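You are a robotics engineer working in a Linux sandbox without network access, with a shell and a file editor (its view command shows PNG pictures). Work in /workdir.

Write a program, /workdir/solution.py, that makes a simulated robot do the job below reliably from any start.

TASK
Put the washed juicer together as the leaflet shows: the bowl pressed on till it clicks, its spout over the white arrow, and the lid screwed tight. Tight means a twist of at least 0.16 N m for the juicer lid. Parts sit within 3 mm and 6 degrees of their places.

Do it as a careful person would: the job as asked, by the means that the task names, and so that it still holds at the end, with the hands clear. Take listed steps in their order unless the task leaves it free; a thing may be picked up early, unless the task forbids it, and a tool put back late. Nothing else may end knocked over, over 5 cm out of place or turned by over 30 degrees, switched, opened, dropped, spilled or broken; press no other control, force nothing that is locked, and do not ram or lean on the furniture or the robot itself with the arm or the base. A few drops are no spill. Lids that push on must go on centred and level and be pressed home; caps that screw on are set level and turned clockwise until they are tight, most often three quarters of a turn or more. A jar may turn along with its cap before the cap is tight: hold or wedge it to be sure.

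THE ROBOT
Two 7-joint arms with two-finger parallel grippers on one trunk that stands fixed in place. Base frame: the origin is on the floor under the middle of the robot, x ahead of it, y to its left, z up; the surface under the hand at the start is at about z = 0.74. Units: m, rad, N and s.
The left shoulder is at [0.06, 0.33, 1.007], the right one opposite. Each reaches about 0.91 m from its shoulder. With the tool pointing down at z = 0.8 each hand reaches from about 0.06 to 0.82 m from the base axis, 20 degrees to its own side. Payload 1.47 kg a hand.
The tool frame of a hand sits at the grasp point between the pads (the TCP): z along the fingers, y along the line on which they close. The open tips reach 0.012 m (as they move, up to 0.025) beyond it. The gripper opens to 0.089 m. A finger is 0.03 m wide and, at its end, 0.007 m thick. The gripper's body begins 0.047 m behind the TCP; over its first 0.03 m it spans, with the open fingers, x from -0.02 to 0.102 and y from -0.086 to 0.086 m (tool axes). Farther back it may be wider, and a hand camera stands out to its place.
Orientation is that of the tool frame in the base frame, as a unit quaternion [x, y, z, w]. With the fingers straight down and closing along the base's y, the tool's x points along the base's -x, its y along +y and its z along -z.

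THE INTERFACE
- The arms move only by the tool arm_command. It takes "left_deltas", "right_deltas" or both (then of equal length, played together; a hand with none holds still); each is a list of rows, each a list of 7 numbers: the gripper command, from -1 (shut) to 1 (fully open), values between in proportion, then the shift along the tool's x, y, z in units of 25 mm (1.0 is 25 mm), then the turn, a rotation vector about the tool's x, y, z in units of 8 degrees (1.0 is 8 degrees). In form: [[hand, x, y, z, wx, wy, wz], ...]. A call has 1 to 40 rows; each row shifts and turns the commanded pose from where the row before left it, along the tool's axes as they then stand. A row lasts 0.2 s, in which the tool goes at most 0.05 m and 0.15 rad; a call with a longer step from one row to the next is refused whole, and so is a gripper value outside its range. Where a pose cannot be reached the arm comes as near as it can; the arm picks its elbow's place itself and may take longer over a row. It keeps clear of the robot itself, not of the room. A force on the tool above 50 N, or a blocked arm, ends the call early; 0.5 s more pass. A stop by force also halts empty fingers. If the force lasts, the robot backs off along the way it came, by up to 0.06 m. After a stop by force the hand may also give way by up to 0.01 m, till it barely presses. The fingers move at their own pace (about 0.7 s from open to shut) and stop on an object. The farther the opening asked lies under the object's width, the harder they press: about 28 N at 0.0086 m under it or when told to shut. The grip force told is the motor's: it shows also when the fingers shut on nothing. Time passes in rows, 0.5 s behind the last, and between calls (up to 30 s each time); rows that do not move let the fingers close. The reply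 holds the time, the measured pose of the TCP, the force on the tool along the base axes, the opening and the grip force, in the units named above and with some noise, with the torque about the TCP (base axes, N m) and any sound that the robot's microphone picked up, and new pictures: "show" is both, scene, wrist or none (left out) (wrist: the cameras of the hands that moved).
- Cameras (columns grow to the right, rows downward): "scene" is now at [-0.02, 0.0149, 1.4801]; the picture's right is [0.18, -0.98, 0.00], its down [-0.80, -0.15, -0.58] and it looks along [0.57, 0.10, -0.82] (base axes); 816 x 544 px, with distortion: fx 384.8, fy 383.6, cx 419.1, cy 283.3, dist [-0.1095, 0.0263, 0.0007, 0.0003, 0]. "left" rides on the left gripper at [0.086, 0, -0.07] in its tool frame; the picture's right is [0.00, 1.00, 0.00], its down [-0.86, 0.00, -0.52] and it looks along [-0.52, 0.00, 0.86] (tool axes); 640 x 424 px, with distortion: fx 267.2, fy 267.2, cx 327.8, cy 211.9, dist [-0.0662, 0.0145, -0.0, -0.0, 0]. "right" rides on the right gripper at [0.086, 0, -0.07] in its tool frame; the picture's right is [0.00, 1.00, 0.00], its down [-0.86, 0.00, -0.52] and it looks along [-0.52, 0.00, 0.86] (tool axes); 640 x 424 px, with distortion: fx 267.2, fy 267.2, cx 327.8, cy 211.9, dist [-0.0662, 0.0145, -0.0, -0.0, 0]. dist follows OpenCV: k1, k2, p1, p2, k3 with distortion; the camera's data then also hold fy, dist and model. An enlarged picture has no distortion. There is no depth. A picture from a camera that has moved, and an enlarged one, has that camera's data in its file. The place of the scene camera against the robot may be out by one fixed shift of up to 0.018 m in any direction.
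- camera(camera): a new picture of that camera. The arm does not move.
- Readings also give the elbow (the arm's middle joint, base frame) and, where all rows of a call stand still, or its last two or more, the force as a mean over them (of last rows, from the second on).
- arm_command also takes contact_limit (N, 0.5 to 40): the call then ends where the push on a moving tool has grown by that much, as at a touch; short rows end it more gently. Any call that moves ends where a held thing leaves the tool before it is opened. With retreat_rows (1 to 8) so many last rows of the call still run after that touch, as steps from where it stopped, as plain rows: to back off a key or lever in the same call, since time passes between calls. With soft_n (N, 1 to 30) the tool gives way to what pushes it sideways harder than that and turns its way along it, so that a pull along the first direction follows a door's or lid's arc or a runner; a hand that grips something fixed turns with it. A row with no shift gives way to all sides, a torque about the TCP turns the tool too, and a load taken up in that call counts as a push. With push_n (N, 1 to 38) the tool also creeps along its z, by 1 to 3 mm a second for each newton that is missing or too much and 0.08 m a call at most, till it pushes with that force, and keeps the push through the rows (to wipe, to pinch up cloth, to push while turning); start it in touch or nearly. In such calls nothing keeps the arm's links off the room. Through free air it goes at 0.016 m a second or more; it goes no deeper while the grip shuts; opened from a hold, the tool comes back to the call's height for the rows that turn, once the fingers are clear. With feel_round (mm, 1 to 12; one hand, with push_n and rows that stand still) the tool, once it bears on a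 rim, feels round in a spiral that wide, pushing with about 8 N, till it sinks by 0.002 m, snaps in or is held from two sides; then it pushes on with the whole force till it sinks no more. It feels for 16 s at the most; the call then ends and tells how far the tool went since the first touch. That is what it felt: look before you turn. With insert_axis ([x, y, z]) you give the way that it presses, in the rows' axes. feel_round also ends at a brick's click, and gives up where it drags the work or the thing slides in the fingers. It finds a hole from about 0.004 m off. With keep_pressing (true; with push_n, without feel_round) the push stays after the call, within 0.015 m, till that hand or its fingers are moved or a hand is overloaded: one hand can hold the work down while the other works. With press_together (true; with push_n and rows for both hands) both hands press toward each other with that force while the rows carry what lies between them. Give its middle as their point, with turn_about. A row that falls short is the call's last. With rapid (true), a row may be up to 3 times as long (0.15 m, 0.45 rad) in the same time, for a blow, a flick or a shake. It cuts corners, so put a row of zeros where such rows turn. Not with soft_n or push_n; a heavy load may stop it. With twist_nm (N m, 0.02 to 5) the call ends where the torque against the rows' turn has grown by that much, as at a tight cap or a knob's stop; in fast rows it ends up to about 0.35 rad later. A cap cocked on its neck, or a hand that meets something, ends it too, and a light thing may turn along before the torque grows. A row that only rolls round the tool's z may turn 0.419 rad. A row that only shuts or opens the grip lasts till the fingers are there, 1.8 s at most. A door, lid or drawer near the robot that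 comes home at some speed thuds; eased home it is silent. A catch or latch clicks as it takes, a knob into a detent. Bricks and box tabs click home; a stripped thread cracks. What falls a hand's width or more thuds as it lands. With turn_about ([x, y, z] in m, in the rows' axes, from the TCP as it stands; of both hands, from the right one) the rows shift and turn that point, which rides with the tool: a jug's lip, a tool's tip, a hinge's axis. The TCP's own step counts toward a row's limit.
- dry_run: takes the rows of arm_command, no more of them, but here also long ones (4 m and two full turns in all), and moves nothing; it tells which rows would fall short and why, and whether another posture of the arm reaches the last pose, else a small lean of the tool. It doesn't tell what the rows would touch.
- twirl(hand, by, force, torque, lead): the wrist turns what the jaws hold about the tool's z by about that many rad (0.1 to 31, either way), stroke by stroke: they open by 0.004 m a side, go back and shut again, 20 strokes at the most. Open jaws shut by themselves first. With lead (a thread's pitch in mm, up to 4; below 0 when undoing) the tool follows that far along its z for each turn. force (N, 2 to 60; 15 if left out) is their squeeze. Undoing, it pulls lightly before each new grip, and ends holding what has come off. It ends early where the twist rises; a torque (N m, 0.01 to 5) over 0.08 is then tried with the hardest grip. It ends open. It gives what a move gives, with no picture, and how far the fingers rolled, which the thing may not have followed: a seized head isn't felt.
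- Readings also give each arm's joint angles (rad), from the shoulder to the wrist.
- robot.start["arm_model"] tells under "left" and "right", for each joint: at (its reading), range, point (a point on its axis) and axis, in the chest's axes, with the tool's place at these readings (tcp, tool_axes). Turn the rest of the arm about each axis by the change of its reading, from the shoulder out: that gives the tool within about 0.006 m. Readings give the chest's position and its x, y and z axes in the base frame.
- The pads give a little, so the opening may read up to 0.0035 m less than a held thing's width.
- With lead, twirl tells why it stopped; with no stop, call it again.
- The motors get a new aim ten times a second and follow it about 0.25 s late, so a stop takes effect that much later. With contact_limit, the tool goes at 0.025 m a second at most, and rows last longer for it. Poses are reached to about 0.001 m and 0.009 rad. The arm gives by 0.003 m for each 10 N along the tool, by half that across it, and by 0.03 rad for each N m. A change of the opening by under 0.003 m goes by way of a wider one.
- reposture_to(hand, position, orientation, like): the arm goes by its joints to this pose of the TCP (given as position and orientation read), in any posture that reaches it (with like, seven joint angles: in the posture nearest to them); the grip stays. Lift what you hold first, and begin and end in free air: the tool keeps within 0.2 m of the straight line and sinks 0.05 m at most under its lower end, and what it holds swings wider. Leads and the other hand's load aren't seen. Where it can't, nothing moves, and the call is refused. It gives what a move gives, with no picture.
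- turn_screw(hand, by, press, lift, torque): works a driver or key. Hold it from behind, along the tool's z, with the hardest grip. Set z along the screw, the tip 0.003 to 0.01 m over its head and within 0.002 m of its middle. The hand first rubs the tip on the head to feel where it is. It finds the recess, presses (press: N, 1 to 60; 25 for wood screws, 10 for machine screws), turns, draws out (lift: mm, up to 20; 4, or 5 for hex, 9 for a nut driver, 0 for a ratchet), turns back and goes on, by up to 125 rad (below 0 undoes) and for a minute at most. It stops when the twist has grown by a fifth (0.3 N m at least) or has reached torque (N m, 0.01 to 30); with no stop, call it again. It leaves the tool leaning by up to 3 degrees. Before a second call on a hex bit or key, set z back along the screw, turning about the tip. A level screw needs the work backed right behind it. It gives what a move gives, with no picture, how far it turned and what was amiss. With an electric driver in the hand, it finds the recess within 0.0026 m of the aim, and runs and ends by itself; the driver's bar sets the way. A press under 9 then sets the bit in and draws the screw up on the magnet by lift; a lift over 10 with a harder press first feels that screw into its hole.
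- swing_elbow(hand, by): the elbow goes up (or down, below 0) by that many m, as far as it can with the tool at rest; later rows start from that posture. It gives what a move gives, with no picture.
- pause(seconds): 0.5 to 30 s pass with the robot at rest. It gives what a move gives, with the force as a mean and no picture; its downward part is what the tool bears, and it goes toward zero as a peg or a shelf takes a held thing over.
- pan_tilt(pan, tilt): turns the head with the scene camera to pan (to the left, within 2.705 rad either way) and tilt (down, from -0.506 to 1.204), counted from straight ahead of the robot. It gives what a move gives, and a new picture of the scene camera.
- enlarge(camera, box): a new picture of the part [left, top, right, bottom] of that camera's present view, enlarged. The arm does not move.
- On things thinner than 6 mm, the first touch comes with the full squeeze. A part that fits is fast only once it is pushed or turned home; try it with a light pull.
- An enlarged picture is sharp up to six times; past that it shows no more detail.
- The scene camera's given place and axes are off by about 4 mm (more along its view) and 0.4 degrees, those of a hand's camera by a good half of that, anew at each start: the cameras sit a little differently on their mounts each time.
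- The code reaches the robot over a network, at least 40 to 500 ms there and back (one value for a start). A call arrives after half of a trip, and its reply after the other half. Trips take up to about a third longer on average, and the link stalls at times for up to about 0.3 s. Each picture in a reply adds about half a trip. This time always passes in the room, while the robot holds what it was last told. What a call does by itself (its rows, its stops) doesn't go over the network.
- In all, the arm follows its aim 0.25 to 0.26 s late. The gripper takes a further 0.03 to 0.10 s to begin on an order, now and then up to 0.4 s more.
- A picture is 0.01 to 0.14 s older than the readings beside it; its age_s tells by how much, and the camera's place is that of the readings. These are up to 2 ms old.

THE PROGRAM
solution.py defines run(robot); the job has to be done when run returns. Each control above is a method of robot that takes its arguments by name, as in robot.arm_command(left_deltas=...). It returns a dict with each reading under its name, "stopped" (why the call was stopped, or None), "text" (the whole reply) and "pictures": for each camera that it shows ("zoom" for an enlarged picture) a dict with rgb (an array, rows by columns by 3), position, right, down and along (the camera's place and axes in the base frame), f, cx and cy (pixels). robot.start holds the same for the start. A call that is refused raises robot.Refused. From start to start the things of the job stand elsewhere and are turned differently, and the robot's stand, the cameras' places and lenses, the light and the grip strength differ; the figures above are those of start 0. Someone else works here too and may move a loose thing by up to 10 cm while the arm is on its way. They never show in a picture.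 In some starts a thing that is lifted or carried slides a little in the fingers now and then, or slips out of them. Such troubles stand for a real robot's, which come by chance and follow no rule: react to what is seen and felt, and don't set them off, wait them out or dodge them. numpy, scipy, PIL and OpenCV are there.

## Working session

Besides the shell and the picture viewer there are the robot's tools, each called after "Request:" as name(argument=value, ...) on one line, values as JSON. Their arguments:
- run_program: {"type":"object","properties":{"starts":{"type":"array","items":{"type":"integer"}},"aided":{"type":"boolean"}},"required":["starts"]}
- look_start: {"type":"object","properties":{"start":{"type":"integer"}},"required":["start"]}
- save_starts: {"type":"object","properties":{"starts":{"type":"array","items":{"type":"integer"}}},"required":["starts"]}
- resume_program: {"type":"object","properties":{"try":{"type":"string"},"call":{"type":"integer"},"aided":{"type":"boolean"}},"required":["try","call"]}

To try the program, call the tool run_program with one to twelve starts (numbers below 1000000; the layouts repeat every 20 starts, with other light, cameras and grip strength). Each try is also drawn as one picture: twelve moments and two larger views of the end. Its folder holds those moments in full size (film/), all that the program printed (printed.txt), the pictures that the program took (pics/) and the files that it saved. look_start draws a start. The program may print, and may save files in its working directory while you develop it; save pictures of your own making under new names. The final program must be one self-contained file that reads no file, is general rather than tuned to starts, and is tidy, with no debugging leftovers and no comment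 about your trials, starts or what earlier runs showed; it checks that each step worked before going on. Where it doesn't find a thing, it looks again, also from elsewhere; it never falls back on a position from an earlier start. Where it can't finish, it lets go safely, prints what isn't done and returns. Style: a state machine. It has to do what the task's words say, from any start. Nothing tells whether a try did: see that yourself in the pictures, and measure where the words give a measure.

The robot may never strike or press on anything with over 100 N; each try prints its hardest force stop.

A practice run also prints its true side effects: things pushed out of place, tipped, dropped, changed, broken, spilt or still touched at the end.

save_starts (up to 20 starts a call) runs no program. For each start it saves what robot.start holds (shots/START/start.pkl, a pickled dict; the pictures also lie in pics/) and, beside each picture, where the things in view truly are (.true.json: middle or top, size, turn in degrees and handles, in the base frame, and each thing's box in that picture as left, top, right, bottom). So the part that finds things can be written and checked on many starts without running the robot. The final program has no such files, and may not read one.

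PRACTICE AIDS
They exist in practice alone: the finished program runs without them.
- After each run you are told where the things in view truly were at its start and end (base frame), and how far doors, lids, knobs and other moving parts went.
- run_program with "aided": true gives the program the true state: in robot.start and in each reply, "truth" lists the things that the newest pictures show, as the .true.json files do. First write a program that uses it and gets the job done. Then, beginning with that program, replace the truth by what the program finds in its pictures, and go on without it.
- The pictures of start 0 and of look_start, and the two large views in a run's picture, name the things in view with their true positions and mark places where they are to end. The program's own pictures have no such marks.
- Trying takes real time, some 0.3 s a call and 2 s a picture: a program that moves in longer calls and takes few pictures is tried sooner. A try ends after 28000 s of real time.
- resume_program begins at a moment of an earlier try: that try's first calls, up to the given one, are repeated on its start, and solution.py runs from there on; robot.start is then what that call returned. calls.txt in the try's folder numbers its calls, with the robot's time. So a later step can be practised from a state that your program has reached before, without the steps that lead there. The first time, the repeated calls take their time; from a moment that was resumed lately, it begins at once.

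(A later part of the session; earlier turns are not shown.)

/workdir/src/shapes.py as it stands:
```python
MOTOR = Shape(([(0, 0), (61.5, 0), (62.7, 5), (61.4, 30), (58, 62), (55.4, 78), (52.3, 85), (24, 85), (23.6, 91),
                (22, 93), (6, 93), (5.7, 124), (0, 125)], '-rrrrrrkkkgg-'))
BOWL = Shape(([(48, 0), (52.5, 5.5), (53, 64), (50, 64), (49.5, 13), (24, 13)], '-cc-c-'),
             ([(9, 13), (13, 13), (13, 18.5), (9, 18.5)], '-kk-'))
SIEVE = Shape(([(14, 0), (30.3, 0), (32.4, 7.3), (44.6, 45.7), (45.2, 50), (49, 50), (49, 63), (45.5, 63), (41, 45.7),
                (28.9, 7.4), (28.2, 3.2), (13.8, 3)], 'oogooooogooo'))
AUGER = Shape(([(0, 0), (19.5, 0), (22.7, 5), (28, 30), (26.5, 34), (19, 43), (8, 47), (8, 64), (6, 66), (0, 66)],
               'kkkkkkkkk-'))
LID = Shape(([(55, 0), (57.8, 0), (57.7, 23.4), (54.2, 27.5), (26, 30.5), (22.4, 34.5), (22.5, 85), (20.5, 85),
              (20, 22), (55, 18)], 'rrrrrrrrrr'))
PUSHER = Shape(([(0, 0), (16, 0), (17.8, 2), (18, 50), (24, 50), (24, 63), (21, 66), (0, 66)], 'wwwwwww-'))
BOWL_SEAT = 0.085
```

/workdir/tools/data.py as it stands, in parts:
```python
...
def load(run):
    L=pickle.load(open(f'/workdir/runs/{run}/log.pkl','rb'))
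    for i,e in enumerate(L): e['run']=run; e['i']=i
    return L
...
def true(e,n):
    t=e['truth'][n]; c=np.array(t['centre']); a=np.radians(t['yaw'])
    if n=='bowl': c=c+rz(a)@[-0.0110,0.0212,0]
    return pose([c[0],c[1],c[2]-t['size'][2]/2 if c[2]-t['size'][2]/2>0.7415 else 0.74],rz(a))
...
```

```bash
cd /workdir && cat src/b_vision.py src/c_finding.py
```

```text
# ---------------------------------------------------------------- shapes

class Shape:
    """A body of revolution. Each loop lists (r, z) corners in mm, anticlockwise, with one colour letter a face."""

    CELL = 0.5 * MM

    def __init__(self, *loops):
        self.loops = loops
        corners = [np.array(c, float) * MM for c, _ in loops]
        self.start = np.vstack(corners)
        self.end = np.vstack([np.roll(c, -1, 0) for c in corners])
        self.colour = np.array([letter for _, letters in loops for letter in letters])
        first = np.cumsum([0] + [len(c) for c in corners])
        self.before = np.concatenate([np.roll(np.arange(a, b), 1) for a, b in zip(first, first[1:])])
        along = unit(self.end - self.start)
        self.normal = along[:, ::-1] * [1, -1]
        self.bend = np.arctan2(-(along * self.normal[self.before]).sum(1), (along * along[self.before]).sum(1))
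        self.radius, self.height = self.start.max(0)
        opaque, whole = np.zeros((2, 640, 200), np.uint8)
        for c, (_, letters) in zip(corners, loops):
            for image in (whole,) if CLEAR in letters else (whole, opaque):
                cv2.fillPoly(image, [np.round(c / self.CELL).astype(np.int32)], 1)
        self.solid = cv2.erode(opaque, np.ones((3, 3), np.uint8))
        self.outside = cv2.distanceTransform(1 - whole, cv2.DIST_L2, 5) * self.CELL
        self.hull = self.start[ConvexHull(self.start).vertices]
        self.cage = np.array([r * level(a) + z * UP for r, z in self.hull for a in np.arange(0, 360, 15) * DEG])
        self.middle = self.height / 2 * UP

    def rest_tilts(self):
        """The tilts at which the body can lie on a table, upright first."""
        sides = np.roll(self.hull, -1, 0) - self.hull
        tilts = [math.atan2(dz, dr) for dr, dz in sides if dz > 0 and math.hypot(dr, dz) > 20 * MM]
        return [0.0] + tilts + [math.pi] * bool(self.hull[self.hull[:, 1] == self.height, 0].max() > 15 * MM)

    def resting(self, spot, lean=0.0, toward=0.0):
        """Its pose on the table, the middle over the spot and the axis tilted toward that azimuth."""
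        R = rz(toward) @ turn([0, lean, 0])
        return pose([*(spot[:2] - R[:2] @ self.middle), TABLE - (self.cage @ R[2]).min()], R)

    def distance(self, points):
        """How far points, given in the body's frame, lie outside it."""
        cells = np.stack([np.hypot(points[..., 0], points[..., 1]), points[..., 2]], -1) / self.CELL
        near = np.clip(np.round(cells), 0, np.array(self.outside.shape[::-1]) - 1).astype(int)
        beyond = (cells - near) * self.CELL
        over, under = beyond.max(-1).clip(0), beyond.min(-1).clip(None, 0)
        return np.hypot(self.outside[near[..., 1], near[..., 0]] + over, under)

    def carrying(self, other, height):
        """This body with another one on its axis, the other's foot at that height."""
        return Shape(*self.loops, *[([(r, z + height / MM) for r, z in c], letters) for c, letters in other.loops])

    def hidden(self, points, eye):
        """Which of the points the body hides from the eye; both are given in its frame."""
        if not len(points):
            return np.zeros(0, bool)
        reach = np.arange(2 * MM, 0.11, 1.2 * MM, dtype=np.float32)[:, None, None]
        rays = points.astype(np.float32) + reach * unit(eye - points).astype(np.float32)
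        r, z = np.hypot(rays[..., 0], rays[..., 1]) / self.CELL, rays[..., 2] / self.CELL
        return cv2.remap(self.solid, r, z, cv2.INTER_NEAREST).any(0)

    def seen_from(self, eye, spacing):
        """Contour points with their tangents, and surface points with colours and areas, as seen from the eye."""
        far, side = math.hypot(eye[0], eye[1]), azimuth(eye)

        def facing(face, phi):
            n, corner = self.normal[face], self.start[face]
            return n[:, 0] * (far * np.cos(phi) - corner[:, 0]) + n[:, 1] * (eye[2] - corner[:, 1])

        def spun(rz_, phi):
            return np.c_[rz_[:, 0] * np.cos(phi + side), rz_[:, 0] * np.sin(phi + side), rz_[:, 1]]

        def spread(counts):
            counts = np.ceil(counts).astype(int)
            face = np.repeat(np.arange(len(counts)), counts)
            return face, (np.arange(len(face)) - np.repeat(np.cumsum(counts) - counts, counts) + 0.5) / counts[face]

        face, t = spread(2 * math.pi * self.start[:, 0] / spacing)
        phi, other = 2 * math.pi * t, self.before[face]
        a, b = facing(face, phi) > 0, facing(other, phi) > 0
        crease = (abs(self.bend[face]) > 35 * DEG) | (self.colour[face] != self.colour[other])
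        keep = ((a != b) & (self.bend[face] > 0)) | (crease & (a | b))
        keep &= (self.colour[face] != UNSEEN) | (self.colour[other] != UNSEEN)
        points = [spun(self.start[face], phi)[keep]]
        tangents = [spun(np.tile([1.0, 0.0], (len(phi), 1)), phi + math.pi / 2)[keep]]

        span = self.end - self.start
        length = np.linalg.norm(span, axis=1)
        outer = (self.normal[:, 0] > 0.05) & (self.colour != UNSEEN)
        slope = self.normal[:, 1] / np.where(outer, self.normal[:, 0], 1)
        graze = (self.start[:, 0] - slope * (eye[2] - self.start[:, 1])) / (far + 1e-9)
        face, t = spread(length / spacing * (outer & (abs(graze) < 1)))
        for sign in (-1, 1):
            phi = sign * np.arccos(graze[face])
            points.append(spun(self.start[face] + t[:, None] * span[face], phi))
            tangents.append(spun(unit(span[face]), phi))
        points, tangents = np.vstack(points), np.vstack(tangents)
        shown = ~self.hidden(points, eye)

        area = length * math.pi * (self.start[:, 0] + self.end[:, 0]) * (self.colour != UNSEEN)
        face, t = spread(area / (1.5 * spacing) ** 2)
        phi = np.arange(len(face)) * 2.39996
        skin = spun(self.start[face] + t[:, None] * span[face], phi)
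        weight = np.maximum(facing(face, phi), 0) / np.linalg.norm(eye - skin, axis=1)
        front = np.flatnonzero(weight > 0.1)
        front = front[~self.hidden(skin[front], eye)]
        return points[shown], tangents[shown], skin[front], self.colour[face[front]], weight[front]


RED, ORANGE, GREY, BLACK, WHITE, CLEAR, UNSEEN = 'rogkwc-'

#SHAPES#

# ---------------------------------------------------------------- pictures

def ramp(values, none, full):
    return np.clip((values - none) / (full - none), 0, 1)


def blurred(image, sigma):
    return cv2.GaussianBlur(image, (0, 0), sigma)


def lookup(image, uv):
    if not uv.size:
        return np.zeros(uv.shape[:-1] + image.shape[2:])
    flat = np.asarray(uv, np.float32).reshape(-1, uv.shape[-2], 2)
    return cv2.remap(image, flat, None, cv2.INTER_LINEAR).reshape(uv.shape[:-1] + image.shape[2:])


def camera_pose(picture):
    return pose(picture['position'], np.array([picture[k] for k in ('right', 'down', 'along')]).T)


class View:
    """A picture with its camera, and the maps of colours and of edge directions that are made from it."""

    def __init__(self, picture, correction=np.eye(4), covers=()):
        self.given = camera_pose(picture)
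        self.T = self.given @ correction
        self.focal = np.array([picture['f'], picture.get('fy', picture['f'])])
        self.centre = np.array([picture['cx'], picture['cy']])
        self.distortion = picture.get('dist', [0] * 5)
        rgb = blurred(picture['rgb'].astype(np.float32), 0.8)
        self.size = np.array(rgb.shape[1::-1])
        self.open = np.zeros(rgb.shape[:2], np.float32)
        self.open[3:-3, 3:-3] = 1
        for corners in covers:
            outline = cv2.convexHull(self.project(corners).astype(np.float32))
            cv2.fillConvexPoly(self.open, np.round(outline).astype(np.int32), 0)
        self.map_colours(rgb)
        self.map_edges(rgb)

    def map_colours(self, rgb):
        """Colours are judged against the green table, which shows the light's strength and cast."""
        r, g, b = np.moveaxis(np.log(rgb + 10), 2, 0)
        light, green, warm = (r + g + b) / 3, g - (r + b) / 2, (r - b) / 2
        table = green > 0.7 * np.percentile(green, 90)
        table &= light >= np.percentile(light[table], 40)
        self.light, warm, green = (light - np.median(light[table]), warm - np.median(warm[table]),
                                   green - np.median(green[table]))
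        grey = ramp(green, -0.025, -0.06) * ramp(green, -0.32, -0.24) * ramp(abs(warm), 0.24, 0.14)
        self.colours = {
            RED: ramp(green, -0.25, -0.4) * ramp(warm, 0.15, 0.3),
            ORANGE: ramp(warm, 0.15, 0.3) * ramp(green, -0.42, -0.3) * ramp(green, 0.16, 0.08),
            BLACK: ramp(self.light, -0.4, -0.8) * ramp(green, 0.02, -0.03) * ramp(warm, 0.3, 0.2),
            WHITE: ramp(self.light, -0.5, -0.1) * grey,
            CLEAR: ramp(self.light, -0.8, -0.5) * grey,
            GREY: ramp(green, 0.03, -0.03) * ramp(green, -0.4, -0.3)}
        self.table = ramp(green, -0.07, -0.04) * ramp(abs(warm), 0.2, 0.15)

    def map_edges(self, rgb):
        """Each pixel holds (cos, sin) of twice the edge's direction; faint and strong edges count alike."""
        mix = np.array([[0.33, 0.33, 0.33], [-1.25, 2.5, -1.25], [0.6, 0, -0.6]], np.float32)
        channels = rgb @ mix.T
        gx, gy = (cv2.Sobel(channels, cv2.CV_32F, *d, scale=1 / 8) for d in ((1, 0), (0, 1)))
        tensor = np.dstack([(gx * gx - gy * gy).sum(2), 2 * (gx * gy).sum(2)])
        strongest = cv2.dilate(np.linalg.norm(tensor, axis=2), np.ones((5, 5), np.uint8))
        faint = (0.012 * blurred(channels[..., 0], 3) + 1.0) ** 2
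        self.edges = {0: tensor * (self.open / (strongest + faint))[..., None]}

    def edge_map(self, width):
        """The edge map widened to about that many pixels."""
        sigma = min((0, 1.5, 3, 6), key=lambda s: abs(s + 1 - width))
        if sigma not in self.edges:
            self.edges[sigma] = blurred(self.edges[0], sigma) * math.hypot(1, sigma) ** 0.75
        return self.edges[sigma]

    def project(self, points, T=None):
        local = place(inverse(self.T if T is None else T), points)
        xy = np.clip(local[..., :2] / np.maximum(local[..., 2:], 1e-3), -3, 3)
        x, y = xy[..., 0], xy[..., 1]
        k1, k2, p1, p2, k3 = self.distortion
        r2 = x * x + y * y
        k = 1 + r2 * (k1 + r2 * (k2 + r2 * k3))
        return self.centre + self.focal * np.stack([x * k + 2 * p1 * x * y + p2 * (r2 + 2 * x * x),
                                                    y * k + 2 * p2 * x * y + p1 * (r2 + 2 * y * y)], -1)


# ---------------------------------------------------------------- fitting shapes to pictures

@dataclass
class Match:
    X: np.ndarray
    edges: float = 0.0
    colour: float = 0.0

    @property
    def score(self):
        return self.edges + 0.5 * self.colour


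class Outline:
    """A shape at a pose as one view shows it, and how that moves in the picture under small twists."""

    def __init__(self, view, shape, X, others=(), spacing=None):
        self.view = view
        eye = view.T[:3, 3]
        self.pivot = place(X, shape.middle)
        spacing = spacing or (shape.radius + shape.height) / 40
        points, tangents, skin, colour, weight = shape.seen_from(place(inverse(X), eye), spacing)
        points, tangents, skin = place(X, points), tangents @ X[:3, :3].T, place(X, skin)

        def in_sight(P):
            free = lookup(view.open, view.project(P)[None])[0] > 0.5
            for other, Y in others:
                free &= ~other.hidden(place(inverse(Y), P), place(inverse(Y), eye))
            return free

        keep, front = in_sight(points), in_sight(skin)
        self.share = keep.sum() / max(len(keep), 1)
        self.points, self.skin, self.colour, self.weight = points[keep], skin[front], colour[front], weight[front]
        self.uv = view.project(self.points)
        self.normal = unit(view.project(self.points + 1e-4 * tangents[keep]) - self.uv)[:, ::-1] * [1, -1]
        self.twice = np.c_[self.normal[:, 0] ** 2 - self.normal[:, 1] ** 2, 2 * self.normal.prod(1)]
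        self.usable = keep.sum() >= 12 and front.sum() >= 3

    def flow(self, points, twists):
        """Picture motion of the points for each twist (shift, turn about the pivot): twists x points x 2."""
        motion = twists[:, None, :3] + np.cross(twists[:, None, 3:], points - self.pivot)
        return (self.view.project(points + 0.01 * motion) - self.view.project(points)) / 0.01

    def agreement(self, twists, amounts, width):
        """Edge and colour agreement, each up to 1, for each row of amounts of the twists."""
        def spots(points):
            return self.view.project(points) + np.tensordot(amounts, self.flow(points, twists), 1)
        edges = (lookup(self.view.edge_map(width), spots(self.points)) * self.twice).sum(2)
        uv, colour = spots(self.skin), 0
        for letter in set(self.colour):
            these = self.colour == letter
            colour = colour + lookup(self.view.colours[letter], uv[:, these]) @ self.weight[these]
        return np.clip(edges, 0, 1).mean(1), colour / self.weight.sum()

    def pull(self, twists, width):
        """Weighted equations that draw each contour point along its normal to the edge nearby."""
        steps = np.linspace(-2.5, 2.5, 21)[:, None] * width
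        found = (lookup(self.view.edges[0], self.uv + steps[..., None] * self.normal) * self.twice).sum(2)
        votes = np.maximum(found, 0) ** 3 * np.exp(-0.5 * (steps / width) ** 2)
        total = votes.sum(0) * width / 4
        weight = np.sqrt(total / (total + 0.2))
        offset = (votes * steps).sum(0) / (votes.sum(0) + 1e-9)
        return (self.flow(self.points, twists) * self.normal).sum(2).T * weight[:, None], offset * weight

    def twisted(self, X, twist):
        return moved(turned(X, twist[3:], self.pivot), twist[:3])


def freedoms(shift=(0, 0, 0), turns=(0, 0, 0), axes=np.eye(3)):
    """Twists of one standard deviation along and about the given axes."""
    rows = [np.r_[s * a, 0, 0, 0] for s, a in zip(shift, axes.T) if s]
    return np.array(rows + [np.r_[0, 0, 0, t * a] for t, a in zip(turns, axes.T) if t])


def fit(view, shape, X, twists, others=(), rounds=3, polish=True):
    """The pose near X that suits the picture best: a shrinking random search, then least squares on the edges."""
    random = np.random.default_rng(0)
    total, spread = np.zeros(len(twists)), np.eye(len(twists))
    for _ in range(rounds):
        outline = Outline(view, shape, X, others, (shape.radius + shape.height) / 20)
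        if not outline.usable:
            return Match(X)
        motion = np.tensordot(spread, outline.flow(outline.points, twists), 1)
        width = 0.25 * np.linalg.norm((motion * outline.normal).sum(2), axis=0).mean()
        amounts = random.standard_normal((200 * len(twists), len(twists))) @ spread
        amounts[0] = 0
        edges, colour = outline.agreement(twists, amounts, width)
        best = amounts[np.argsort(-edges - 0.5 * colour + 0.004 * ((total + amounts) ** 2).sum(1))[:12]]
        total, X = total + best[0], outline.twisted(X, best[0] @ twists)
        scatter = (best - best[0]).T @ (best - best[0]) / len(best)
        spread = np.linalg.cholesky(0.7 * scatter + 0.04 * spread.T @ spread).T
    for width in (2.5, 2, 1.5, 1.5) if polish else ():
        outline = Outline(view, shape, X, others)
        if not outline.usable:
            return Match(X)
        A, b = outline.pull(twists, width)
        step = np.linalg.solve(A.T @ A + 8 * np.eye(len(twists)), A.T @ b - 8 * total)
        total, X = total + step, outline.twisted(X, step @ twists)
    return judged(view, shape, X, others, 1 if polish else 3)


def judged(view, shape, X, others=(), width=1):
    outline = Outline(view, shape, X, others)
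    if not outline.usable:
        return Match(X)
    edges, colour = outline.agreement(np.zeros((1, 6)), np.zeros((1, 1)), width)
    trust = min(1, outline.share / 0.4)
    return Match(X, float(edges[0]) * trust, float(colour[0]) * trust)


def gripper_covers(T, width):
    """Convex corner sets that hold the fingers, their links and the palm of a hand at T."""
    def slab(z, x, inner, outer):
        return [(sx * x, y, z) for sx in (-1, 1) for y in (inner, outer)]
    half, tip = width / 2, tip_reach(width)
    finger = slab(tip, 0.014, half - 0.0005, half + 0.007) + slab(tip - 0.044, 0.016, half - 0.0005, half + 0.013)
    link = slab(tip - 0.042, 0.015, half + 0.002, half + 0.019) + slab(-0.062, 0.018, half / 2, 0.036 + 0.7 * half)
    palm = slab(-0.052, 0.028, -0.075, 0.075) + slab(-0.075, 0.045, -0.075, 0.075)
    return [place(T, np.array(c) * [1, side, 1]) for c in (finger, link) for side in (-1, 1)] + [place(T, palm)]


def tip_reach(width):
    """How far the finger tips lie beyond the TCP at this opening."""
    return float(np.interp(width, (0.02, 0.048, 0.07, 0.089), (0.025, 0.023, 0.018, 0.012)))


# ---------------------------------------------------------------- finding things

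PLAN_CELL = 4 * MM
PLAN = np.stack(np.meshgrid(np.arange(0.2, 1.1, PLAN_CELL), np.arange(-0.7, 0.7, PLAN_CELL), [TABLE],
                            indexing='ij'), -1)[:, :, 0]


def overhead(view, image, height=0.0):
    """The image as it falls on the plan of the table, or on a plane that high above it."""
    return lookup(np.float32(image), view.project(PLAN + height * UP))


def uncovered(view, things):
    """A mask of the pixels that show neither the hand nor one of the things."""
    free = view.open.copy()
    for shape, X in things:
        outline = cv2.convexHull(view.project(place(X, shape.cage)).astype(np.float32))
        cv2.fillConvexPoly(free, np.round(outline).astype(np.int32), 0)
    return free


def blobs(view, shape, colour, others, area, count=7):
    """Places in the area where a patch of that colour and of the shape's size stands out."""
    seen = overhead(view, view.colours[colour] * uncovered(view, others), shape.height / 2)
    size = shape.radius / PLAN_CELL
    strength = blurred(seen, 0.6 * size) - blurred(seen, 1.5 * size)
    peaks = (strength >= cv2.dilate(strength, np.ones((7, 7), np.uint8))) & (strength > 0.02) & area
    return PLAN[peaks][np.argsort(-strength[peaks])[:count]]


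def best_of(matches):
    return max(matches, key=lambda match: match.score, default=Match(np.eye(4)))


def find_standing(view, shape, spots, others):
    twists = freedoms((12 * MM, 12 * MM, 2 * MM))
    return [fit(view, shape, shape.resting(spot), twists, others) for spot in spots]


def find_fallen(view, shape, spots, others):
    twists = freedoms((10 * MM, 10 * MM, 0), (0, 0, 15 * DEG))
    guesses = [shape.resting(spot, lean, toward) for spot in spots for lean in shape.rest_tilts()[1:]
               for toward in np.arange(0, 360, 360 if lean == math.pi else 30) * DEG]
    rough = sorted((fit(view, shape, X, twists, others, 2, False) for X in guesses), key=lambda m: -m.score)
    return [follow_up(view, shape, match.X, others, 3 * MM) for match in rough[:6]]


def find_on_top(view, shape, stack, seat):
    """Looks for a thing that has come to lie in or on the stack."""
    body, motor = stack[0]
    guesses = [pose(motor[:3, 3] + height * UP) for height in (seat, seat + 8 * MM, seat + 18 * MM)]
    for lean in (20, 45, 70, 95):
        for toward in np.arange(0, 360, 45) * DEG:
            X = shape.resting(motor[:3, 3], lean * DEG, toward)
            while body.distance(place(inverse(motor) @ X, shape.cage)).min() < MM or X[2, 3] < TABLE + seat:
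                X = moved(X, 4 * MM * UP)
            guesses.append(X)
    rough = sorted((fit(view, shape, X, tumbling(X, 8 * MM, 6 * MM, 9 * DEG), stack, 3, False) for X in guesses),
                   key=lambda m: -m.score)
    return [follow_up(view, shape, X, stack, 3 * MM) for X in guesses[:3] + [m.X for m in rough[:5]]]


def tumbling(X, sideways, upward, lean):
    return np.vstack([freedoms((sideways, sideways, upward)), freedoms(turns=(lean, lean, 0), axes=X[:3, :3])])


def follow_up(view, shape, X, others, doubt):
    """Fits a thing that should be within about that far of X."""
    if tilt(X) < 3 * DEG and X[2, 3] < TABLE + 8 * MM:
        X = pose([*X[:2, 3], TABLE], turn(righting(X)) @ X[:3, :3])
        return fit(view, shape, X, freedoms((doubt, doubt, 0.5 * MM)), others)
    return fit(view, shape, X, tumbling(X, doubt, 2 * MM, 4 * DEG), others)


def follow_in_hand(view, shape, X, T, by_wall, doubt=1.0):
    """Fits a thing that the hand at T holds. It can slide between the pads and turn about them; held by its wall,
    it can sag as well."""
    give, sag, gain = (1.2 * MM, 3 * DEG, 1.0) if by_wall else (0.4 * MM, 2 * DEG, 1.1)
    twists = doubt * freedoms((2 * MM, give, 2 * MM), (sag, 3 * DEG, 0), T[:3, :3])
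    twists[:, :3] += np.cross(twists[:, 3:], place(X, shape.middle) - place(T, PAD * UP))
    before, after = judged(view, shape, X), fit(view, shape, X, twists)
    return after if after.edges > gain * before.edges else before


def on_motor(*corners):
    """Points on the motor's side, from (sideways, height) in mm."""
    return np.array([np.interp(z, (30, 62, 78), (61.4, 58, 55.4)) * level(y / 58) + z * UP for y, z in corners]) * MM


def tube(*rings):
    """Points round a bent tube, from rings of (x, z, radius) in mm and the dip of its course in degrees."""
    circle = np.array([(0, math.cos(a), math.sin(a)) for a in np.arange(0, 360, 30) * DEG])
    return np.vstack([(x, 0, z) + r * circle @ turn([0, dip * DEG, 0]).T for x, z, r, dip in rings]) * MM


ARROW = [on_motor((0, 77), (-11, 61), (11, 61)), on_motor((-4, 61), (4, 61), (4, 50), (-4, 50))]
NOZZLES = [tube((52, 23.5, 8, 0), (77, 21.5, 8, 7), (91, 11, 8, 44)),
           np.array([(x, y, z) for x in (-9, 9) for y in (53.5, 75) for z in (18, 34.5)]) * MM]


def turn_to_marks(view, image, X, marks, angles, others=(), belief=1.0):
    """The turn of X about its axis that lays the convex marks on patches that stand out in the image,
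    and the share of their outlines that is seen there. Belief weighs the angles beforehand."""
    scores, spins, free = np.zeros(len(angles)), np.array([rz(angle).T for angle in angles]), uncovered(view, others)
    for mark in marks:
        outlines = []
        for corners in view.project(place(X, mark @ spins)).astype(np.float32):
            corners = cv2.convexHull(corners)[:, 0] @ [1, 1j]
            corners = np.r_[corners, corners[0]]
            along = np.r_[0, np.cumsum(abs(np.diff(corners)))]
            outlines.append(np.interp(np.arange(48) / 48 * along[-1], along, corners))
        outlines = np.array(outlines)
        uv = np.dstack([outlines.real, outlines.imag])
        out = 2 * unit(np.roll(uv, -1, 1) - np.roll(uv, 1, 1))[..., ::-1] * [1, -1]
        contrast = np.clip(lookup(image, uv - out) - lookup(image, uv + out), -0.5, 1)
        scores += (contrast * lookup(free, uv - out) * lookup(free, uv + out)).mean(1) / len(marks)
    best = np.argmax(scores * belief)
    offsets = wrap(angles - angles[best])
    weights = np.maximum(scores - 0.6 * scores[best], 0) * (abs(offsets) < 6 * DEG)
    return angles[best] + offsets @ weights / (weights.sum() + 1e-9), float(scores[best])


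def arrow_turn(view, X):
    toward = azimuth(place(inverse(X), view.T[:3, 3]))
    return turn_to_marks(view, 1.5 * view.colours[WHITE], X, ARROW, toward + np.arange(-70, 70, 0.5) * DEG)


def spout_turn(view, X, others=(), doubt=math.inf):
    """How far the bowl's spout is turned from the x axis of X, where it should be within about that doubt."""
    angles = np.arange(-180, 180) * DEG
    angles = angles[abs(angles) < 2 * doubt]
    return turn_to_marks(view, -4 * view.light, X, NOZZLES, angles, others, np.exp(-0.5 * (angles / doubt) ** 2))


def calibrate(views, X):
    """From one hand camera's views of the motor: its true mount, the motor's pose, and the worst view's score."""
    matches = [fit(view, MOTOR, X, freedoms((12 * MM, 12 * MM, 3 * MM)), rounds=4) for view in views]
    spread = np.array([2.5 * MM] * 3 + [0.003] * 3 + [0.05] * 2 + [0.2 * MM])
    guess = np.zeros(9)
    for width in (None, None, 2, 1.5, 1.5, 1.2):
        normal, right = np.diag(spread ** -2), -guess * spread ** -2
        correction, motor = pose(guess[:3], turn(guess[3:6])), moved(X, guess[6:])
        for view, match in zip(views, matches):
            view.T = view.given @ correction
            outline = Outline(view, MOTOR, motor)
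            if width and outline.usable:
                A, b = outline.pull(np.eye(6) * MM, width)
                A, b = A / MM / 3, b / 3
            else:
                A = np.eye(3, 6) / (0.5 * MM)
                b = A[:, :3] @ (place(view.T @ inverse(view.given) @ match.X, MOTOR.middle) - outline.pivot)
            shift, spin = A[:, :3], A[:, 3:] + np.cross(outline.pivot - view.T[:3, 3], A[:, :3])
            J = np.c_[-shift @ view.T[:3, :3], -spin @ view.T[:3, :3], shift]
            normal, right = normal + J.T @ J, right + J.T @ b
        guess = guess + np.linalg.solve(normal, right)
    return correction, motor, min(judged(view, MOTOR, motor).edges for view in views)
```

```bash
cd /workdir && ls dev tools; cat dev/exp_push.py 2>/dev/null | head -80; cat runs/051_start138/printed.txt | head -60; cat tools/sumry.py; cat tools/build.py
```

```text
dev:
aim.py
drops.py
e1.py
e10.py
e2.py
e3.py
e4.py
e5.py
e6.py
e7.py
e8.py
e9.py
e_lid.py
e_lid2.py
e_sv.py
exp_close.py
exp_push.py
exp_tight.py
fp.py
fp2.py
good_037.py
good_047.py
inw.py
lib0.py
lib1.py
moves.py
r120.py
slips.py
top.py
tp.py
wrap.py
x1.py

tools:
build.py
bundle.py
bundle2.py
cams.pkl
cams2.pkl
data.py
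drops.py
ed.py
lint.py
mont.py
prof.py
sumry.py
vis.py

def _arm(robot, side, command):
    a=Arm.__new__(Arm); sign=1 if side=='left' else -1
    a.robot,a.side=robot,side; a.shoulder=np.array([0.06,sign*0.33,1.007]); a.command,a.holding,a.parked,a.correction=command,None,False,None; a.sounds=[]
    a.note(robot.start); return a
def run(robot):
    a=_arm(robot,'right',-1.0); T0=a.T.copy(); rng=np.random.default_rng(2)
    print(np.round(T0[:3,3]*1e3,1))
    home=pose([0.5703,-0.025,T0[2,3]],T0[:3,:3])
    for mode,o in (('soft',dict(soft_n=1)),('stiff',{})):
      for off in (1,2,2.5,3,3.5,4,5):
        for k in range(3):
            ang=rng.uniform(0,2*math.pi); U=moved(home,off*MM*level(ang)); a.follow([U],0.02); a.follow([U])
            e0=(a.T-home)[:2,3]*1e3
            st=a.travel([pose([*U[:2,3],0.9845],U[:3,:3])],4*MM,0.04,contact_limit=4,**o)
            print(mode,off,'from',np.round(e0,1),'to',np.round((a.T-home)[:2,3]*1e3,1),'over %.1f'%(a.T[2,3]*1e3-988.5),'F',a.force,'lean',np.round(a.T[2,:2]/DEG,1),st,a.sounds)
            if a.sounds: return
            a.travel([pose([*a.T[:2,3],T0[2,3]],a.T[:3,:3])],0.01,0.04,soft_n=1)
            if a.sounds: print('pop on the way up'); return
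[ 571.2  -21.8 1049.1]
soft 1 from [0.7 0.8] to [0.9 0.9] over -0.3 F [0.1 0.4 0.5] lean [0.3 0.1] True []
soft 1 from [-0.3  1.7] to [0.7 1.3] over -0.3 F [-0.2  0.8 -0.6] lean [0.3 0.1] True []
soft 1 from [ 0.9 -1. ] to [ 1.1 -0.4] over -0.3 F [-0.3 -0.3  0.8] lean [0.3 0.1] True []
soft 2 from [2.1 1.5] to [1.6 1.6] over 44.0 F [-0.6 -0.9  0.8] lean [0.2 0.2] True []
soft 2 from [-1.2 -1.6] to [-0.5 -0.4] over -0.2 F [-0.4 -0.7  1. ] lean [0.3 0.1] True []
soft 2 from [-0.2 -1.6] to [ 0.6 -0.6] over -0.1 F [-1.  -0.2  0.8] lean [0.3 0.1] True []
soft 2.5 from [1.1 2.7] to [0.9 1.9] over 3.6 F [-0.6 -0.2  0.9] lean [0.4 0.1] True []
soft 2.5 from [2.3 0.2] to [1.9 0.4] over 3.5 F [-1.3 -0.3  0.6] lean [0.3 0.1] True []
soft 2.5 from [-0.5  2.9] to [-0.1  2. ] over 3.6 F [-0.4  0.5  0.5] lean [0.4 0.3] True []
soft 3 from [-1.4 -2.4] to [-0.9 -3.1] over 52.8 F [-0.5 -0.4  0. ] lean [ 0.2 -0.4] True []
soft 3 from [-3.1 -1.4] to [-3.4 -0.9] over 52.7 F [0.  0.3 1. ] lean [0.3 0.3] True []
soft 3 from [2.5 3.3] to [2.  2.3] over 47.4 F [ 1.1  0.2 -0.8] lean [ 0.3 -0.2] True []
soft 3.5 from [-3.3  1.3] to [-1.7  1.7] over 48.8 F [-0.5  0.4  0.4] lean [0.7 0.5] True []
soft 3.5 from [-1.7 -3.3] to [-2.1 -2.9] over 53.0 F [-0.5 -1.   1. ] lean [0.1 0.1] True []
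soft 3.5 from [-3.   1.4] to [-1.8  1.3] over 48.5 F [ 0.2 -0.5  0.6] lean [1.  0.2] True []
soft 4 from [-2.8 -3.5] to [-2.6 -3. ] over 52.8 F [-0.2 -0.3 -0.4] lean [0.1 0.3] True []
soft 4 from [ 3.4 -0.9] to [1.9 0.1] over 3.6 F [-0.5 -0.3  1. ] lean [ 0.6 -0.3] True []
soft 4 from [-1.7 -2.8] to [-1.6 -2.4] over 52.6 F [ 0.1  0.5 -0.5] lean [0.3 0.2] True []
soft 5 from [-3.9  3. ] to [-4.1  3.5] over 53.1 F [0.1 0.2 0.7] lean [0.3 0.2] True []
soft 5 from [2.6 5. ] to [2.2 4.1] over 49.2 F [-0.5 -0.5  0. ] lean [0.1 0.4] True []
soft 5 from [-3.2  4. ] to [-2.8  3.8] over 53.2 F [ 0.  -0.5  0.9] lean [ 0.4 -0.1] True []
stiff 1 from [-1.4  0.5] to [0.5 0.1] over 3.8 F [0.2 0.5 0.2] lean [0.5 0.3] True []
stiff 1 from [0.1 0.3] to [ 1.5 -0.1] over 3.6 F [-0.2  0.1  0.1] lean [0.2 0.1] True []
stiff 1 from [-0.7 -1.9] to [-0.3 -1. ] over 3.3 F [0.5 1.  0.2] lean [ 0.8 -0.3] True []
stiff 2 from [-0.5  1.6] to [0.9 2. ] over 3.2 F [-0.1 -0.7  0.8] lean [0.4 0.1] True []
stiff 2 from [ 1.  -0.4] to [1.4 0. ] over 3.3 F [-0.9  1.1  0.4] lean [0.1 0.1] True []
stiff 2 from [-2.1  0.2] to [-1.1  0.2] over 3.1 F [ 0.7 -0.1  0.1] lean [0.6 0. ] True []
stiff 2.5 from [-1.1 -2.3] to [-0.4 -1.1] over 47.3 F [ 1.2  1.1 -0.4] lean [0.5 0. ] True []
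stiff 2.5 from [1.3 0.7] to [1.4 1.2] over 3.1 F [-0.5 -0.2 -0.5] lean [0.3 0.1] True []
stiff 2.5 from [2.5 2.7] to [2.7 2.1] over 50.4 F [-0.4  0.4  0.2] lean [0.6 0.1] True []
stiff 3 from [0.8 2.9] to [0.4 2.2] over 3.2 F [-1.1  0.1  0.1] lean [0.2 0.2] True []
stiff 3 from [ 2.3 -1.9] to [ 0.9 -0.7] over 6.0 F [-2.   1.5 -0.3] lean [ 0.3 -0.2] True []
stiff 3 from [-1.9 -2.3] to [-0.7 -1.4] over 41.6 F [0.5 2.  0.5] lean [ 0.9 -0.1] True []
stiff 3.5 from [ 2.1 -3.7] to [ 1.5 -2. ] over 49.9 F [0.1 1.2 1.2] lean [ 0.4 -0. ] True []
stiff 3.5 from [-1.5 -2.9] to [-1.1 -2.1] over 39.5 F [ 0.7  0.3 -1. ] lean [ 1.  -0.6] True []
stiff 3.5 from [-3.1  1.7] to [-1.7  1.1] over 3.7 F [3.4 0.6 0.5] lean [0.6 0.3] True []
stiff 4 from [-4.4 -1.2] to [-3.  -1.4] over 42.8 F [3.1 0.7 0. ] lean [ 1.2 -0.2] True []
stiff 4 from [-3.2 -2.6] to [-2.2 -1.8] over 32.7 F [1.9 1.9 1.9] lean [ 0.8 -0.2] True []
stiff 4 from [ 2.2 -2.5] to [ 1.8 -3.1] over 53.1 F [-0.3 -0.6 -0.1] lean [0.2 0.4] True []
stiff 5 from [-3.9  1.7] to [-2.1  0.5] over 9.9 F [ 3.2 -0.7 -1.7] lean [0.8 0.1] True []
stiff 5 from [ 4.2 -4.3] to [ 4.4 -3.9] over 53.2 F [ 0.1  0.2 -0.4] lean [0.2 0.3] True []
stiff 5 from [-4.4 -4. ] to [-3.8 -2.7] over 41.7 F [ 1.3  1.5 -0.4] lean [0.9 0.1] True []
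import sys,glob,re,pickle,numpy as np
for d in sorted(glob.glob('/workdir/runs/%s*'%sys.argv[1])):
    try: t=open(d+'/trace.txt').read().split('\n')
    except Exception: continue
    ev=[re.sub(r'\s+',' ',l)[:130] for l in t if '!!' in l or 'pop' in l or 'try_agai' in l or 'limit at' in l or 'Traceback' in l or 'refit' in l or 'unscrew' in l or 'thud' in l or 'search' in l[:22]]
    F=[np.hypot(*eval(m)[:2]) for l in t for m in re.findall(r' f (\[.*?\])',l)]
    ih=[np.abs(np.array(m.split(),float)) for l in t for m in re.findall(r'in hand err \[(.*?)\]',l)]
    tq=re.findall(r'tighten_.*over (\S+) tq (\S+).*turn (\d+)',"\n".join(t))
    pl=re.findall(r'choose +(\w)\w+ +(\w) .*seat(\d) lam(\d+)',"\n".join(t))
    print(d.split('/')[-1],t[-2].split()[:2],'Fmax %.1f'%max(F+[0]),'inhand',np.max(ih,0) if ih else '',tq,' '.join('%s%s%s%s'%(a,b.upper(),'' if c=='1' else '*',d if d!='0' else '') for a,b,c,d in pl))
    for e in ev[:8]: print('     ',e)
import sys,glob
src=''.join(open(f).read() for f in sorted(glob.glob('/workdir/src/[a-z]_*.py'))).replace('#SHAPES#',open('/workdir/src/shapes.py').read())
src+=''.join(open('/workdir/dev/%s.py'%a).read() for a in sys.argv[1:])
compile(src,'solution.py','exec'); open('/workdir/solution.py','w').write(src); print(src.count('\n'),'lines')
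```

```bash
cd /workdir && cat tools/data.py | head -40; cat dev/inw.py; cat dev/slips.py; cat dev/wrap.py; ls shots | tr '\n' ' '; cat shots/0/pics/*scene.true.json | head -60
```

```text
import pickle,glob,cv2,numpy as np,math
from scipy.spatial.transform import Rotation
def rz(a):
    c,s=math.cos(a),math.sin(a); return np.array([[c,-s,0],[s,c,0],[0,0,1.]])
def pose(p=(0,0,0),R=np.eye(3)):
    T=np.eye(4); T[:3,:3]=R; T[:3,3]=p; return T
def load(run):
    L=pickle.load(open(f'/workdir/runs/{run}/log.pkl','rb'))
    for i,e in enumerate(L): e['run']=run; e['i']=i
    return L
def pic(e):
    p=dict(e['pic']); p['rgb']=cv2.imdecode(p['rgb'],1); return p
def runs(prefix): return sorted(r.split('/')[-2] for r in glob.glob(f'/workdir/runs/{prefix}*/log.pkl'))
def tool(e,h=None):
    h=h or e['cam']; s=e['state']; return pose(s[h+'_position'],Rotation.from_quat(s[h+'_orientation']).as_matrix())
def true(e,n):
    t=e['truth'][n]; c=np.array(t['centre']); a=np.radians(t['yaw'])
    if n=='bowl': c=c+rz(a)@[-0.0110,0.0212,0]
    return pose([c[0],c[1],c[2]-t['size'][2]/2 if c[2]-t['size'][2]/2>0.7415 else 0.74],rz(a))
def sheet(ims,cols,out,w=None):
    ims=[cv2.resize(i,(w,int(i.shape[0]*w/i.shape[1])),interpolation=cv2.INTER_AREA) if w else i for i in ims]
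    H=max(i.shape[0] for i in ims); W=max(i.shape[1] for i in ims)
    ims=[np.pad(i,((0,H-i.shape[0]),(0,W-i.shape[1]),(0,0))) for i in ims]
    while len(ims)%cols: ims.append(ims[0]*0)
    cv2.imwrite(out,np.vstack([np.hstack(ims[i:i+cols]) for i in range(0,len(ims),cols)]))
import sys,time; sys.path.insert(0,'/workdir/dev')
from fp import *
for run in sum([runs(p) for p in sys.argv[1:]],[]):
    table=None; done=set(); s=''
    for e in surveys(run):
        A,v=setup(e); A.table=table=Table(v,A.base.X,A.things(),table)
        if e['name'] in done or A.part.X is None: continue
        done.add(e['name'])
        for a in A.arms: a.T=a.aim=a.rest; a.can_follow=lambda p:True
        pl=A.planner(); seat=moved(A.base.X,A.part.seat*UP)
        P=[p for p in cheapest(pl.to_seat(A.arms,seat),4) if pl.workable(p)]
        if not P: s+=' %s NOPLAN'%e['name']; continue
        p=P[0]; arm=p.arm; arm.T=backed(A.part.X@p.grasp,0,8*MM); t=time.time()
        path=pl.inward_path(arm,p.grasp,p.grip.width); t=time.time()-t
        x0=(A.part.X[:2,3]-A.axis[:2])*100
        if x0[0]<-4 and e['name']!='bowl':
            s+=' | %s%s %d,%d'%(e['name'][0],arm.side[0].upper(),*x0)+('>%d,%d'%tuple(((path[-1]@inverse(p.grasp))[:2,3]-A.axis[:2])*100) if path else ' -')+(' %.1fs'%t if t>0.3 else '')
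    print(run[4:],s)
import sys,re; sys.path.insert(0,'/workdir/tools')
from data import *
for run in runs('0'):
    try: t=open(f'/workdir/runs/{run}/trace.txt').read().split('\n')
    except Exception: continue
    L=None
    for i,l in enumerate(t):
        if ('!!' in l and ('slipped' in l or 'shifted' in l)) or 'FORCED' in l:
            L=L or load(run); n=int(l.split()[0])
            b=[e for e in L if e['n']<=n][-1]; name=b['name']; a=[e for e in L if e['n']>n and 'juicer '+name in e['seen']]
            if name not in b['truth']: continue
            c0=np.array(b['truth'][name]['centre']); c1=np.array(a[0]['truth'][name]['centre']) if a else None
            nxt=[x for x in t[i:i+3] if ' at [' in x]
            print(run,name,'FORCED '+l.split()[-3]+l.split()[-2]+l.split()[-1] if 'FORCED' in l else l.split()[3],'thud' if 'thud' in t[i-1] else '','from',c0,'to',c1,a and a[0]['truth'][name]['tilt'],'d %.2f'%np.linalg.norm((c1-c0)[:2]) if a else '')


# ======================= development wrapper (not part of the final program)
import pickle, traceback, time as _time
class Spy:
    def __init__(s, robot):
        s.r=robot; s.start=robot.start; s.Refused=robot.Refused; s.LOG=[]; s.truth={}; s.last=robot.start; s.tag='start'; s.name=None; s.n=0; s.out=open('trace.txt','w'); s.take(robot.start,'start'); s.hook=None
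    def say(s,*a): print('%3d %6.1f'%(s.n,s.last['time']),*a,file=s.out); s.out.flush()
    def take(s,r,call):
        for t in r.get('truth') or []: s.truth[t['name'].replace('juicer ','')]=t
        if 'left_position' in r: s.last=r
        ex=[l for l in r['text'].split('\n') if l.startswith('heard') or 'out of reach' in l or 'fall short' in l]
        st=r.get('stopped')
        if s.tag in('screw_lid','key_auger','refit_bowl') and call=='arm_command':
            h='left' if r['left_grip_width']<r['right_grip_width'] else 'right'; s.say('      f',r[h+'_force'],r[h+'_wrist_torque'],np.round(np.array(r[h+'_position'])*1e3,1))
        if ex or (st and 'as much as was asked' not in st): s.say('    ..',call,[e[:150] for e in ex],(st or '')[:130])
        for c,p in (r.get('pictures') or {}).items():
            q=dict(p); q['rgb']=cv2.imencode('.png',p['rgb'])[1]
            s.LOG.append(dict(tag=s.tag,name=s.name,n=s.n,cam=c,pic=q,truth=dict(s.truth),seen=[t['name'] for t in r.get('truth') or []],state={k:v for k,v in s.last.items() if k not in ('pictures','truth','arm_model')}))
    def __getattr__(s,k):
        def call(**kw):
            r=getattr(s.r,k)(**kw); s.n+=1; s.take(r,k); return r
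        return call
def _true(spy,n):
    t=spy.truth.get(n)
    if not t: return None
    c=np.array(t['centre'])
    if n=='bowl' and t['tilt']<10: c=c+rz(t['yaw']*DEG)@[-0.0110,0.0212,0]
    return c,t['tilt'],t['yaw']
def _watch(A,spy):
    def traced(name):
        f=getattr(Assembly,name)
        def g(self):
            spy.tag=name; spy.name=self.todo[0].name if self.todo else None; k=len(spy.LOG); t0=_time.process_time()
            try:
                h=globals().get('HOOK')
                nxt=h(self,spy,name) if h else None
                return nxt or f(self)
            except Exception as e:
                spy.say('  !!',name,repr(e)[:200]); raise
            finally:
                s='%-8s %-6s %s'%(name[:8],spy.name,self.arm.side[0]); p=self.todo[0] if self.todo else None
                if p and p.name==spy.name:
                    X=self.arm.T@inverse(self.plan.grasp) if self.arm.holding else p.X
                    if X is not None:
                        m=place(X,p.shape.middle); s+=' at %s t%.0f'%(np.round(m*1e3).astype(int),tilt(X)/DEG); tr=_true(spy,p.name)
                        if tr and len(spy.LOG)>k and name!='align':
                            s+=' err %s t%d'%(np.round((m-tr[0])*1e3,1),tr[1])
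                            if p.name=='bowl': s+=' yaw %.1f'%(wrap(azimuth(X[:3,0])-(tr[2]-90)*DEG)/DEG)
                    if self.arm.holding: s+=' w %.1f over %.1f'%(self.arm.width*1e3,self.height_over_seat()*1e3)
                if name=='choose' and self.plan:
                    P=self.plan; T=p.X@P.grasp; U=P.goal@P.grasp
                    s+=' plan c%.1f seat%d lam%.0f lean %.0f/%.0f roll %.1f/%.1f goal %s t%.0f'%(P.cost,P.seating,180-tilt(P.grasp)/DEG,180-tilt(T)/DEG,180-tilt(U)/DEG,P.arm.roll(T),P.arm.roll(U),np.round(P.goal[:3,3],2),tilt(P.goal)/DEG)
                if name in('calibrate_hands','read_arrow'): s+=' motor %s %.1f'%(np.round(self.axis*1e3,1),wrap(azimuth(self.base.X[:3,0])-np.pi)/DEG)
                if name=='survey' and self.table: s+=' leaflet %.3f edge %.3f front %.3f'%(self.table.leaflet,self.table.edge,self.table.front)
                if name.endswith('lid') or name=='key_auger': s+=' tq %.2f F %s turn %.0f'%(self.arm.torque[2],self.arm.force,self.lid_turn/DEG)
                spy.say(s,'(%.1fs)'%(_time.process_time()-t0))
                for e in spy.LOG[k:]: e['X']={q.name:q.X for q in (self.base,*self.todo)}; e['corr']={a.side:a.correction for a in self.arms}; e['shift']=self.head_shift
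        g.__name__=name; return g
    names='survey read_arrow calibrate_hands search choose approach close_in take_hold carry set_down let_go align insert try_again press_bowl key_auger screw_lid tighten_lid refit_bowl unscrew_lid release check recover put_back lower'.split()
    def look_in_hand(self):
        v,X=A.look_in_hand(self); tr=_true(spy,self.part.name); m=place(X,self.part.shape.middle)
        if tr: spy.say('    in hand err %s tilt %.1f/%d'%(np.round((m-tr[0])*1e3,1),tilt(X)/DEG,tr[1]))
        return v,X
    return type('Traced',(A,),dict({n:traced(n) for n in names if hasattr(A,n)},look_in_hand=look_in_hand))
def run(robot):
    spy=Spy(robot)
    try: _watch(Assembly,spy)(spy).run()
    except Exception: spy.say(traceback.format_exc()); print('CRASH')
    finally: pickle.dump(spy.LOG,open('log.pkl','wb'))
0 1 10 11 12 13 14 15 16 17 18 19 2 3 4 5 6 7 8 9 {"time_s": 0.0, "things": [{"name": "juicer sieve", "centre": [0.64, -0.172, 0.771], "size": [0.098, 0.096, 0.063], "yaw": 91.0, "tilt": 0, "foot_top_z": [0.74, 0.803], "box": [519, 225, 562, 266]}, {"name": "juicer auger", "centre": [0.716, -0.052, 0.773], "size": [0.058, 0.058, 0.066], "yaw": -37.0, "tilt": 0, "foot_top_z": [0.74, 0.806], "box": [481, 208, 503, 233]}, {"name": "juicer pusher", "centre": [0.43, -0.172, 0.773], "size": [0.048, 0.048, 0.066], "yaw": 73.0, "tilt": 0, "foot_top_z": [0.74, 0.806], "box": [527, 305, 554, 336]}, {"name": "juicer bowl", "centre": [0.569, 0.221, 0.772], "size": [0.128, 0.149, 0.064], "yaw": 49.0, "tilt": 0, "foot_top_z": [0.74, 0.804], "box": [346, 229, 403, 278]}, {"name": "juicer lid", "centre": [0.406, 0.021, 0.782], "size": [0.116, 0.116, 0.085], "yaw": 59.0, "tilt": 0, "foot_top_z": [0.74, 0.825], "box": [420, 296, 473, 349]}, {"name": "blue bottle hood",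 "centre": [0.465, 0.365, 0.762], "size": [0.045, 0.045, 0.044], "yaw": 90.0, "tilt": 0, "foot_top_z": [0.74, 0.784], "box": [295, 264, 316, 289]}, {"name": "juicer motor", "centre": [0.57, -0.025, 0.802], "size": [0.126, 0.126, 0.125], "yaw": -90.0, "tilt": 0, "foot_top_z": [0.74, 0.865], "box": [449, 230, 503, 289]}, {"name": "pink bottle hood", "centre": [0.555, 0.365, 0.762], "size": [0.045, 0.045, 0.044], "yaw": 90.0, "tilt": 0, "foot_top_z": [0.74, 0.784], "box": [308, 236, 328, 259]}, {"name": "yellow bottle hood", "centre": [0.645, 0.365, 0.762], "size": [0.045, 0.045, 0.044], "yaw": 90.0, "tilt": 0, "foot_top_z": [0.74, 0.784], "box": [319, 211, 339, 233]}, {"name": "yellow bottle collar", "centre": [0.455, 0.455, 0.751], "size": [0.048, 0.048, 0.022], "yaw": 90.0, "tilt": 0, "foot_top_z": [0.74, 0.761], "box": [259, 267, 281, 287]}, {"name": "blue bottle collar", "centre": [0.545, 0.455, 0.751], "size": [0.048, 0.048, 0.022], "yaw": 90.0, "tilt": 0, "foot_top_z": [0.74, 0.761], "box": [274, 239, 294, 258]}]}
```

```bash
cd /workdir && python3 - <<'E'
import json,glob,numpy as np,cv2
ims=[]
for s in range(20):
    t=json.load(open(glob.glob(f'shots/{s}/pics/*scene.true.json')[0]))['things']
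    im=np.full((330,480,3),255,np.uint8)
    P=lambda x,y:(int(240-y*400),int(330-(x-0.15)*400))
    for o in t:
        n=o['name']; c=o['centre']; r=min(o['size'][:2])/2
        col={'juicer sieve':(0,140,255),'juicer auger':(0,0,0),'juicer pusher':(150,150,150),'juicer bowl':(255,150,0),'juicer lid':(0,0,255),'juicer motor':(0,0,120)}.get(n,(0,200,0))
        cv2.circle(im,P(*c[:2]),int(r*400),col,2 if n!='juicer motor' else -1)
    cv2.putText(im,str(s),(5,25),0,0.9,(0,0,0),2); cv2.rectangle(im,(0,0),(479,329),(0,0,0),1)
    ims.append(im)
cv2.imwrite('/tmp/lay.png',np.vstack([np.hstack(ims[i:i+4]) for i in range(0,20,4)]))
E
python3 dev/slips.py 2>&1 | grep -v FORCED | tail -50
```

```text
018_start0 bowl carry  from [0.571 0.221 0.772] to [0.637 0.224 0.772] 0 d 0.07
031_start10 sieve carry  from [ 0.675 -0.124  0.772] to [ 0.794 -0.44   0.771] 180 d 0.34
031_start10 sieve carry thud from [ 0.795 -0.44   0.772] to [ 0.791 -0.44   0.771] 180 d 0.00
031_start10 auger carry  from [ 0.532 -0.122  0.773] to [ 0.576 -0.113  0.768] 75 d 0.04
031_start10 auger carry  from [ 0.463 -0.113  0.773] to [ 0.471 -0.104  0.773] 0 d 0.01
031_start12 pusher carry thud from [ 0.498 -0.053  0.773] to [ 0.648 -0.205  0.762] 82 d 0.21
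031_start6 lid carry  from [0.469 0.278 0.783] to [0.475 0.274 0.782] 0 d 0.01
031_start8 bowl carry  from [0.699 0.261 0.772] to [0.704 0.198 0.772] 0 d 0.06
031_start8 sieve carry  from [ 0.723 -0.131  0.772] to [ 0.705 -0.2    0.771] 0 d 0.07
031_start8 auger carry  from [0.486 0.027 0.773] to [ 0.454 -0.013  0.768] 77 d 0.05
033_start1 sieve carry  from [ 0.762 -0.179  0.778] to [ 0.744 -0.035  0.779] 69 d 0.15
034_start0 sieve carry  from [ 0.478 -0.139  0.772] to [ 0.488 -0.195  0.771] 0 d 0.06
035_start43 sieve carry  from [0.41  0.052 0.772] to [0.362 0.003 0.771] 0 d 0.07
035_start43 auger carry  from [ 0.594 -0.04   0.773] to [ 0.655 -0.044  0.768] 77 d 0.06
035_start43 auger carry  from [ 0.595 -0.094  0.773] to [ 0.6   -0.096  0.773] 0 d 0.01
035_start43 auger carry  from [ 0.6   -0.095  0.773] to [ 0.622 -0.141  0.768] 75 d 0.05
036_start44 lid carry  from [0.48  0.133 0.783] to [0.486 0.129 0.782] 0 d 0.01
036_start47 auger carry  from [0.406 0.008 0.773] to [0.406 0.008 0.773] 0 d 0.00
036_start48 sieve carry  from [ 0.723 -0.131  0.772] to [ 0.72  -0.128  0.771] 0 d 0.00
036_start48 lid carry  from [0.525 0.227 0.783] to [0.52  0.222 0.782] 0 d 0.01
036_start54 lid carry  from [0.549 0.052 0.783] to [0.54  0.057 0.782] 0 d 0.01
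036_start54 pusher carry  from [ 0.704 -0.227  0.773] to [ 0.485 -0.341  0.761] 84 d 0.25
048_start126 bowl carry  from [0.708 0.288 0.772] to [0.697 0.227 0.772] 0 d 0.06
048_start126 pusher carry thud from [0.437 0.071 0.773] to [0.716 0.218 0.022] 82 d 0.32
048_start129 auger carry thud from [ 0.471 -0.232  0.773] to [0.453 0.    0.773] 0 d 0.23
048_start131 bowl carry  from [0.706 0.182 0.773] to [0.763 0.206 0.772] 0 d 0.06
048_start131 sieve carry  from [ 0.766 -0.219  0.772] to [ 0.716 -0.269  0.779] 69 d 0.07
049_start134 bowl carry  from [0.66  0.148 0.772] to [0.621 0.168 0.772] 0 d 0.04
049_start134 auger carry  from [ 0.448 -0.183  0.773] to [ 0.472 -0.21   0.773] 0 d 0.04
049_start136 pusher carry  from [ 0.417 -0.096  0.773] to [ 0.429 -0.161  0.773] 0 d 0.07
049_start138 bowl carry  from [0.537 0.216 0.772] to [0.442 0.336 0.772] 0 d 0.15
049_start140 bowl carry  from [0.571 0.221 0.772] to [0.62  0.222 0.772] 0 d 0.05
049_start142 sieve carry  from [ 0.696 -0.194  0.772] to [ 0.681 -0.126  0.771] 0 d 0.07
049_start142 auger carry  from [ 0.523 -0.238  0.773] to [ 0.57  -0.221  0.773] 0 d 0.05
049_start142 auger carry  from [ 0.57  -0.221  0.773] to [ 0.568 -0.182  0.768] 75 d 0.04
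049_start143 sieve carry  from [0.41  0.051 0.772] to [0.423 0.172 0.771] 0 d 0.12
049_start143 sieve carry  from [0.425 0.172 0.772] to [0.453 0.159 0.771] 0 d 0.03
049_start143 lid carry  from [0.457 0.344 0.783] to [0.562 0.268 0.782] 0 d 0.13
```

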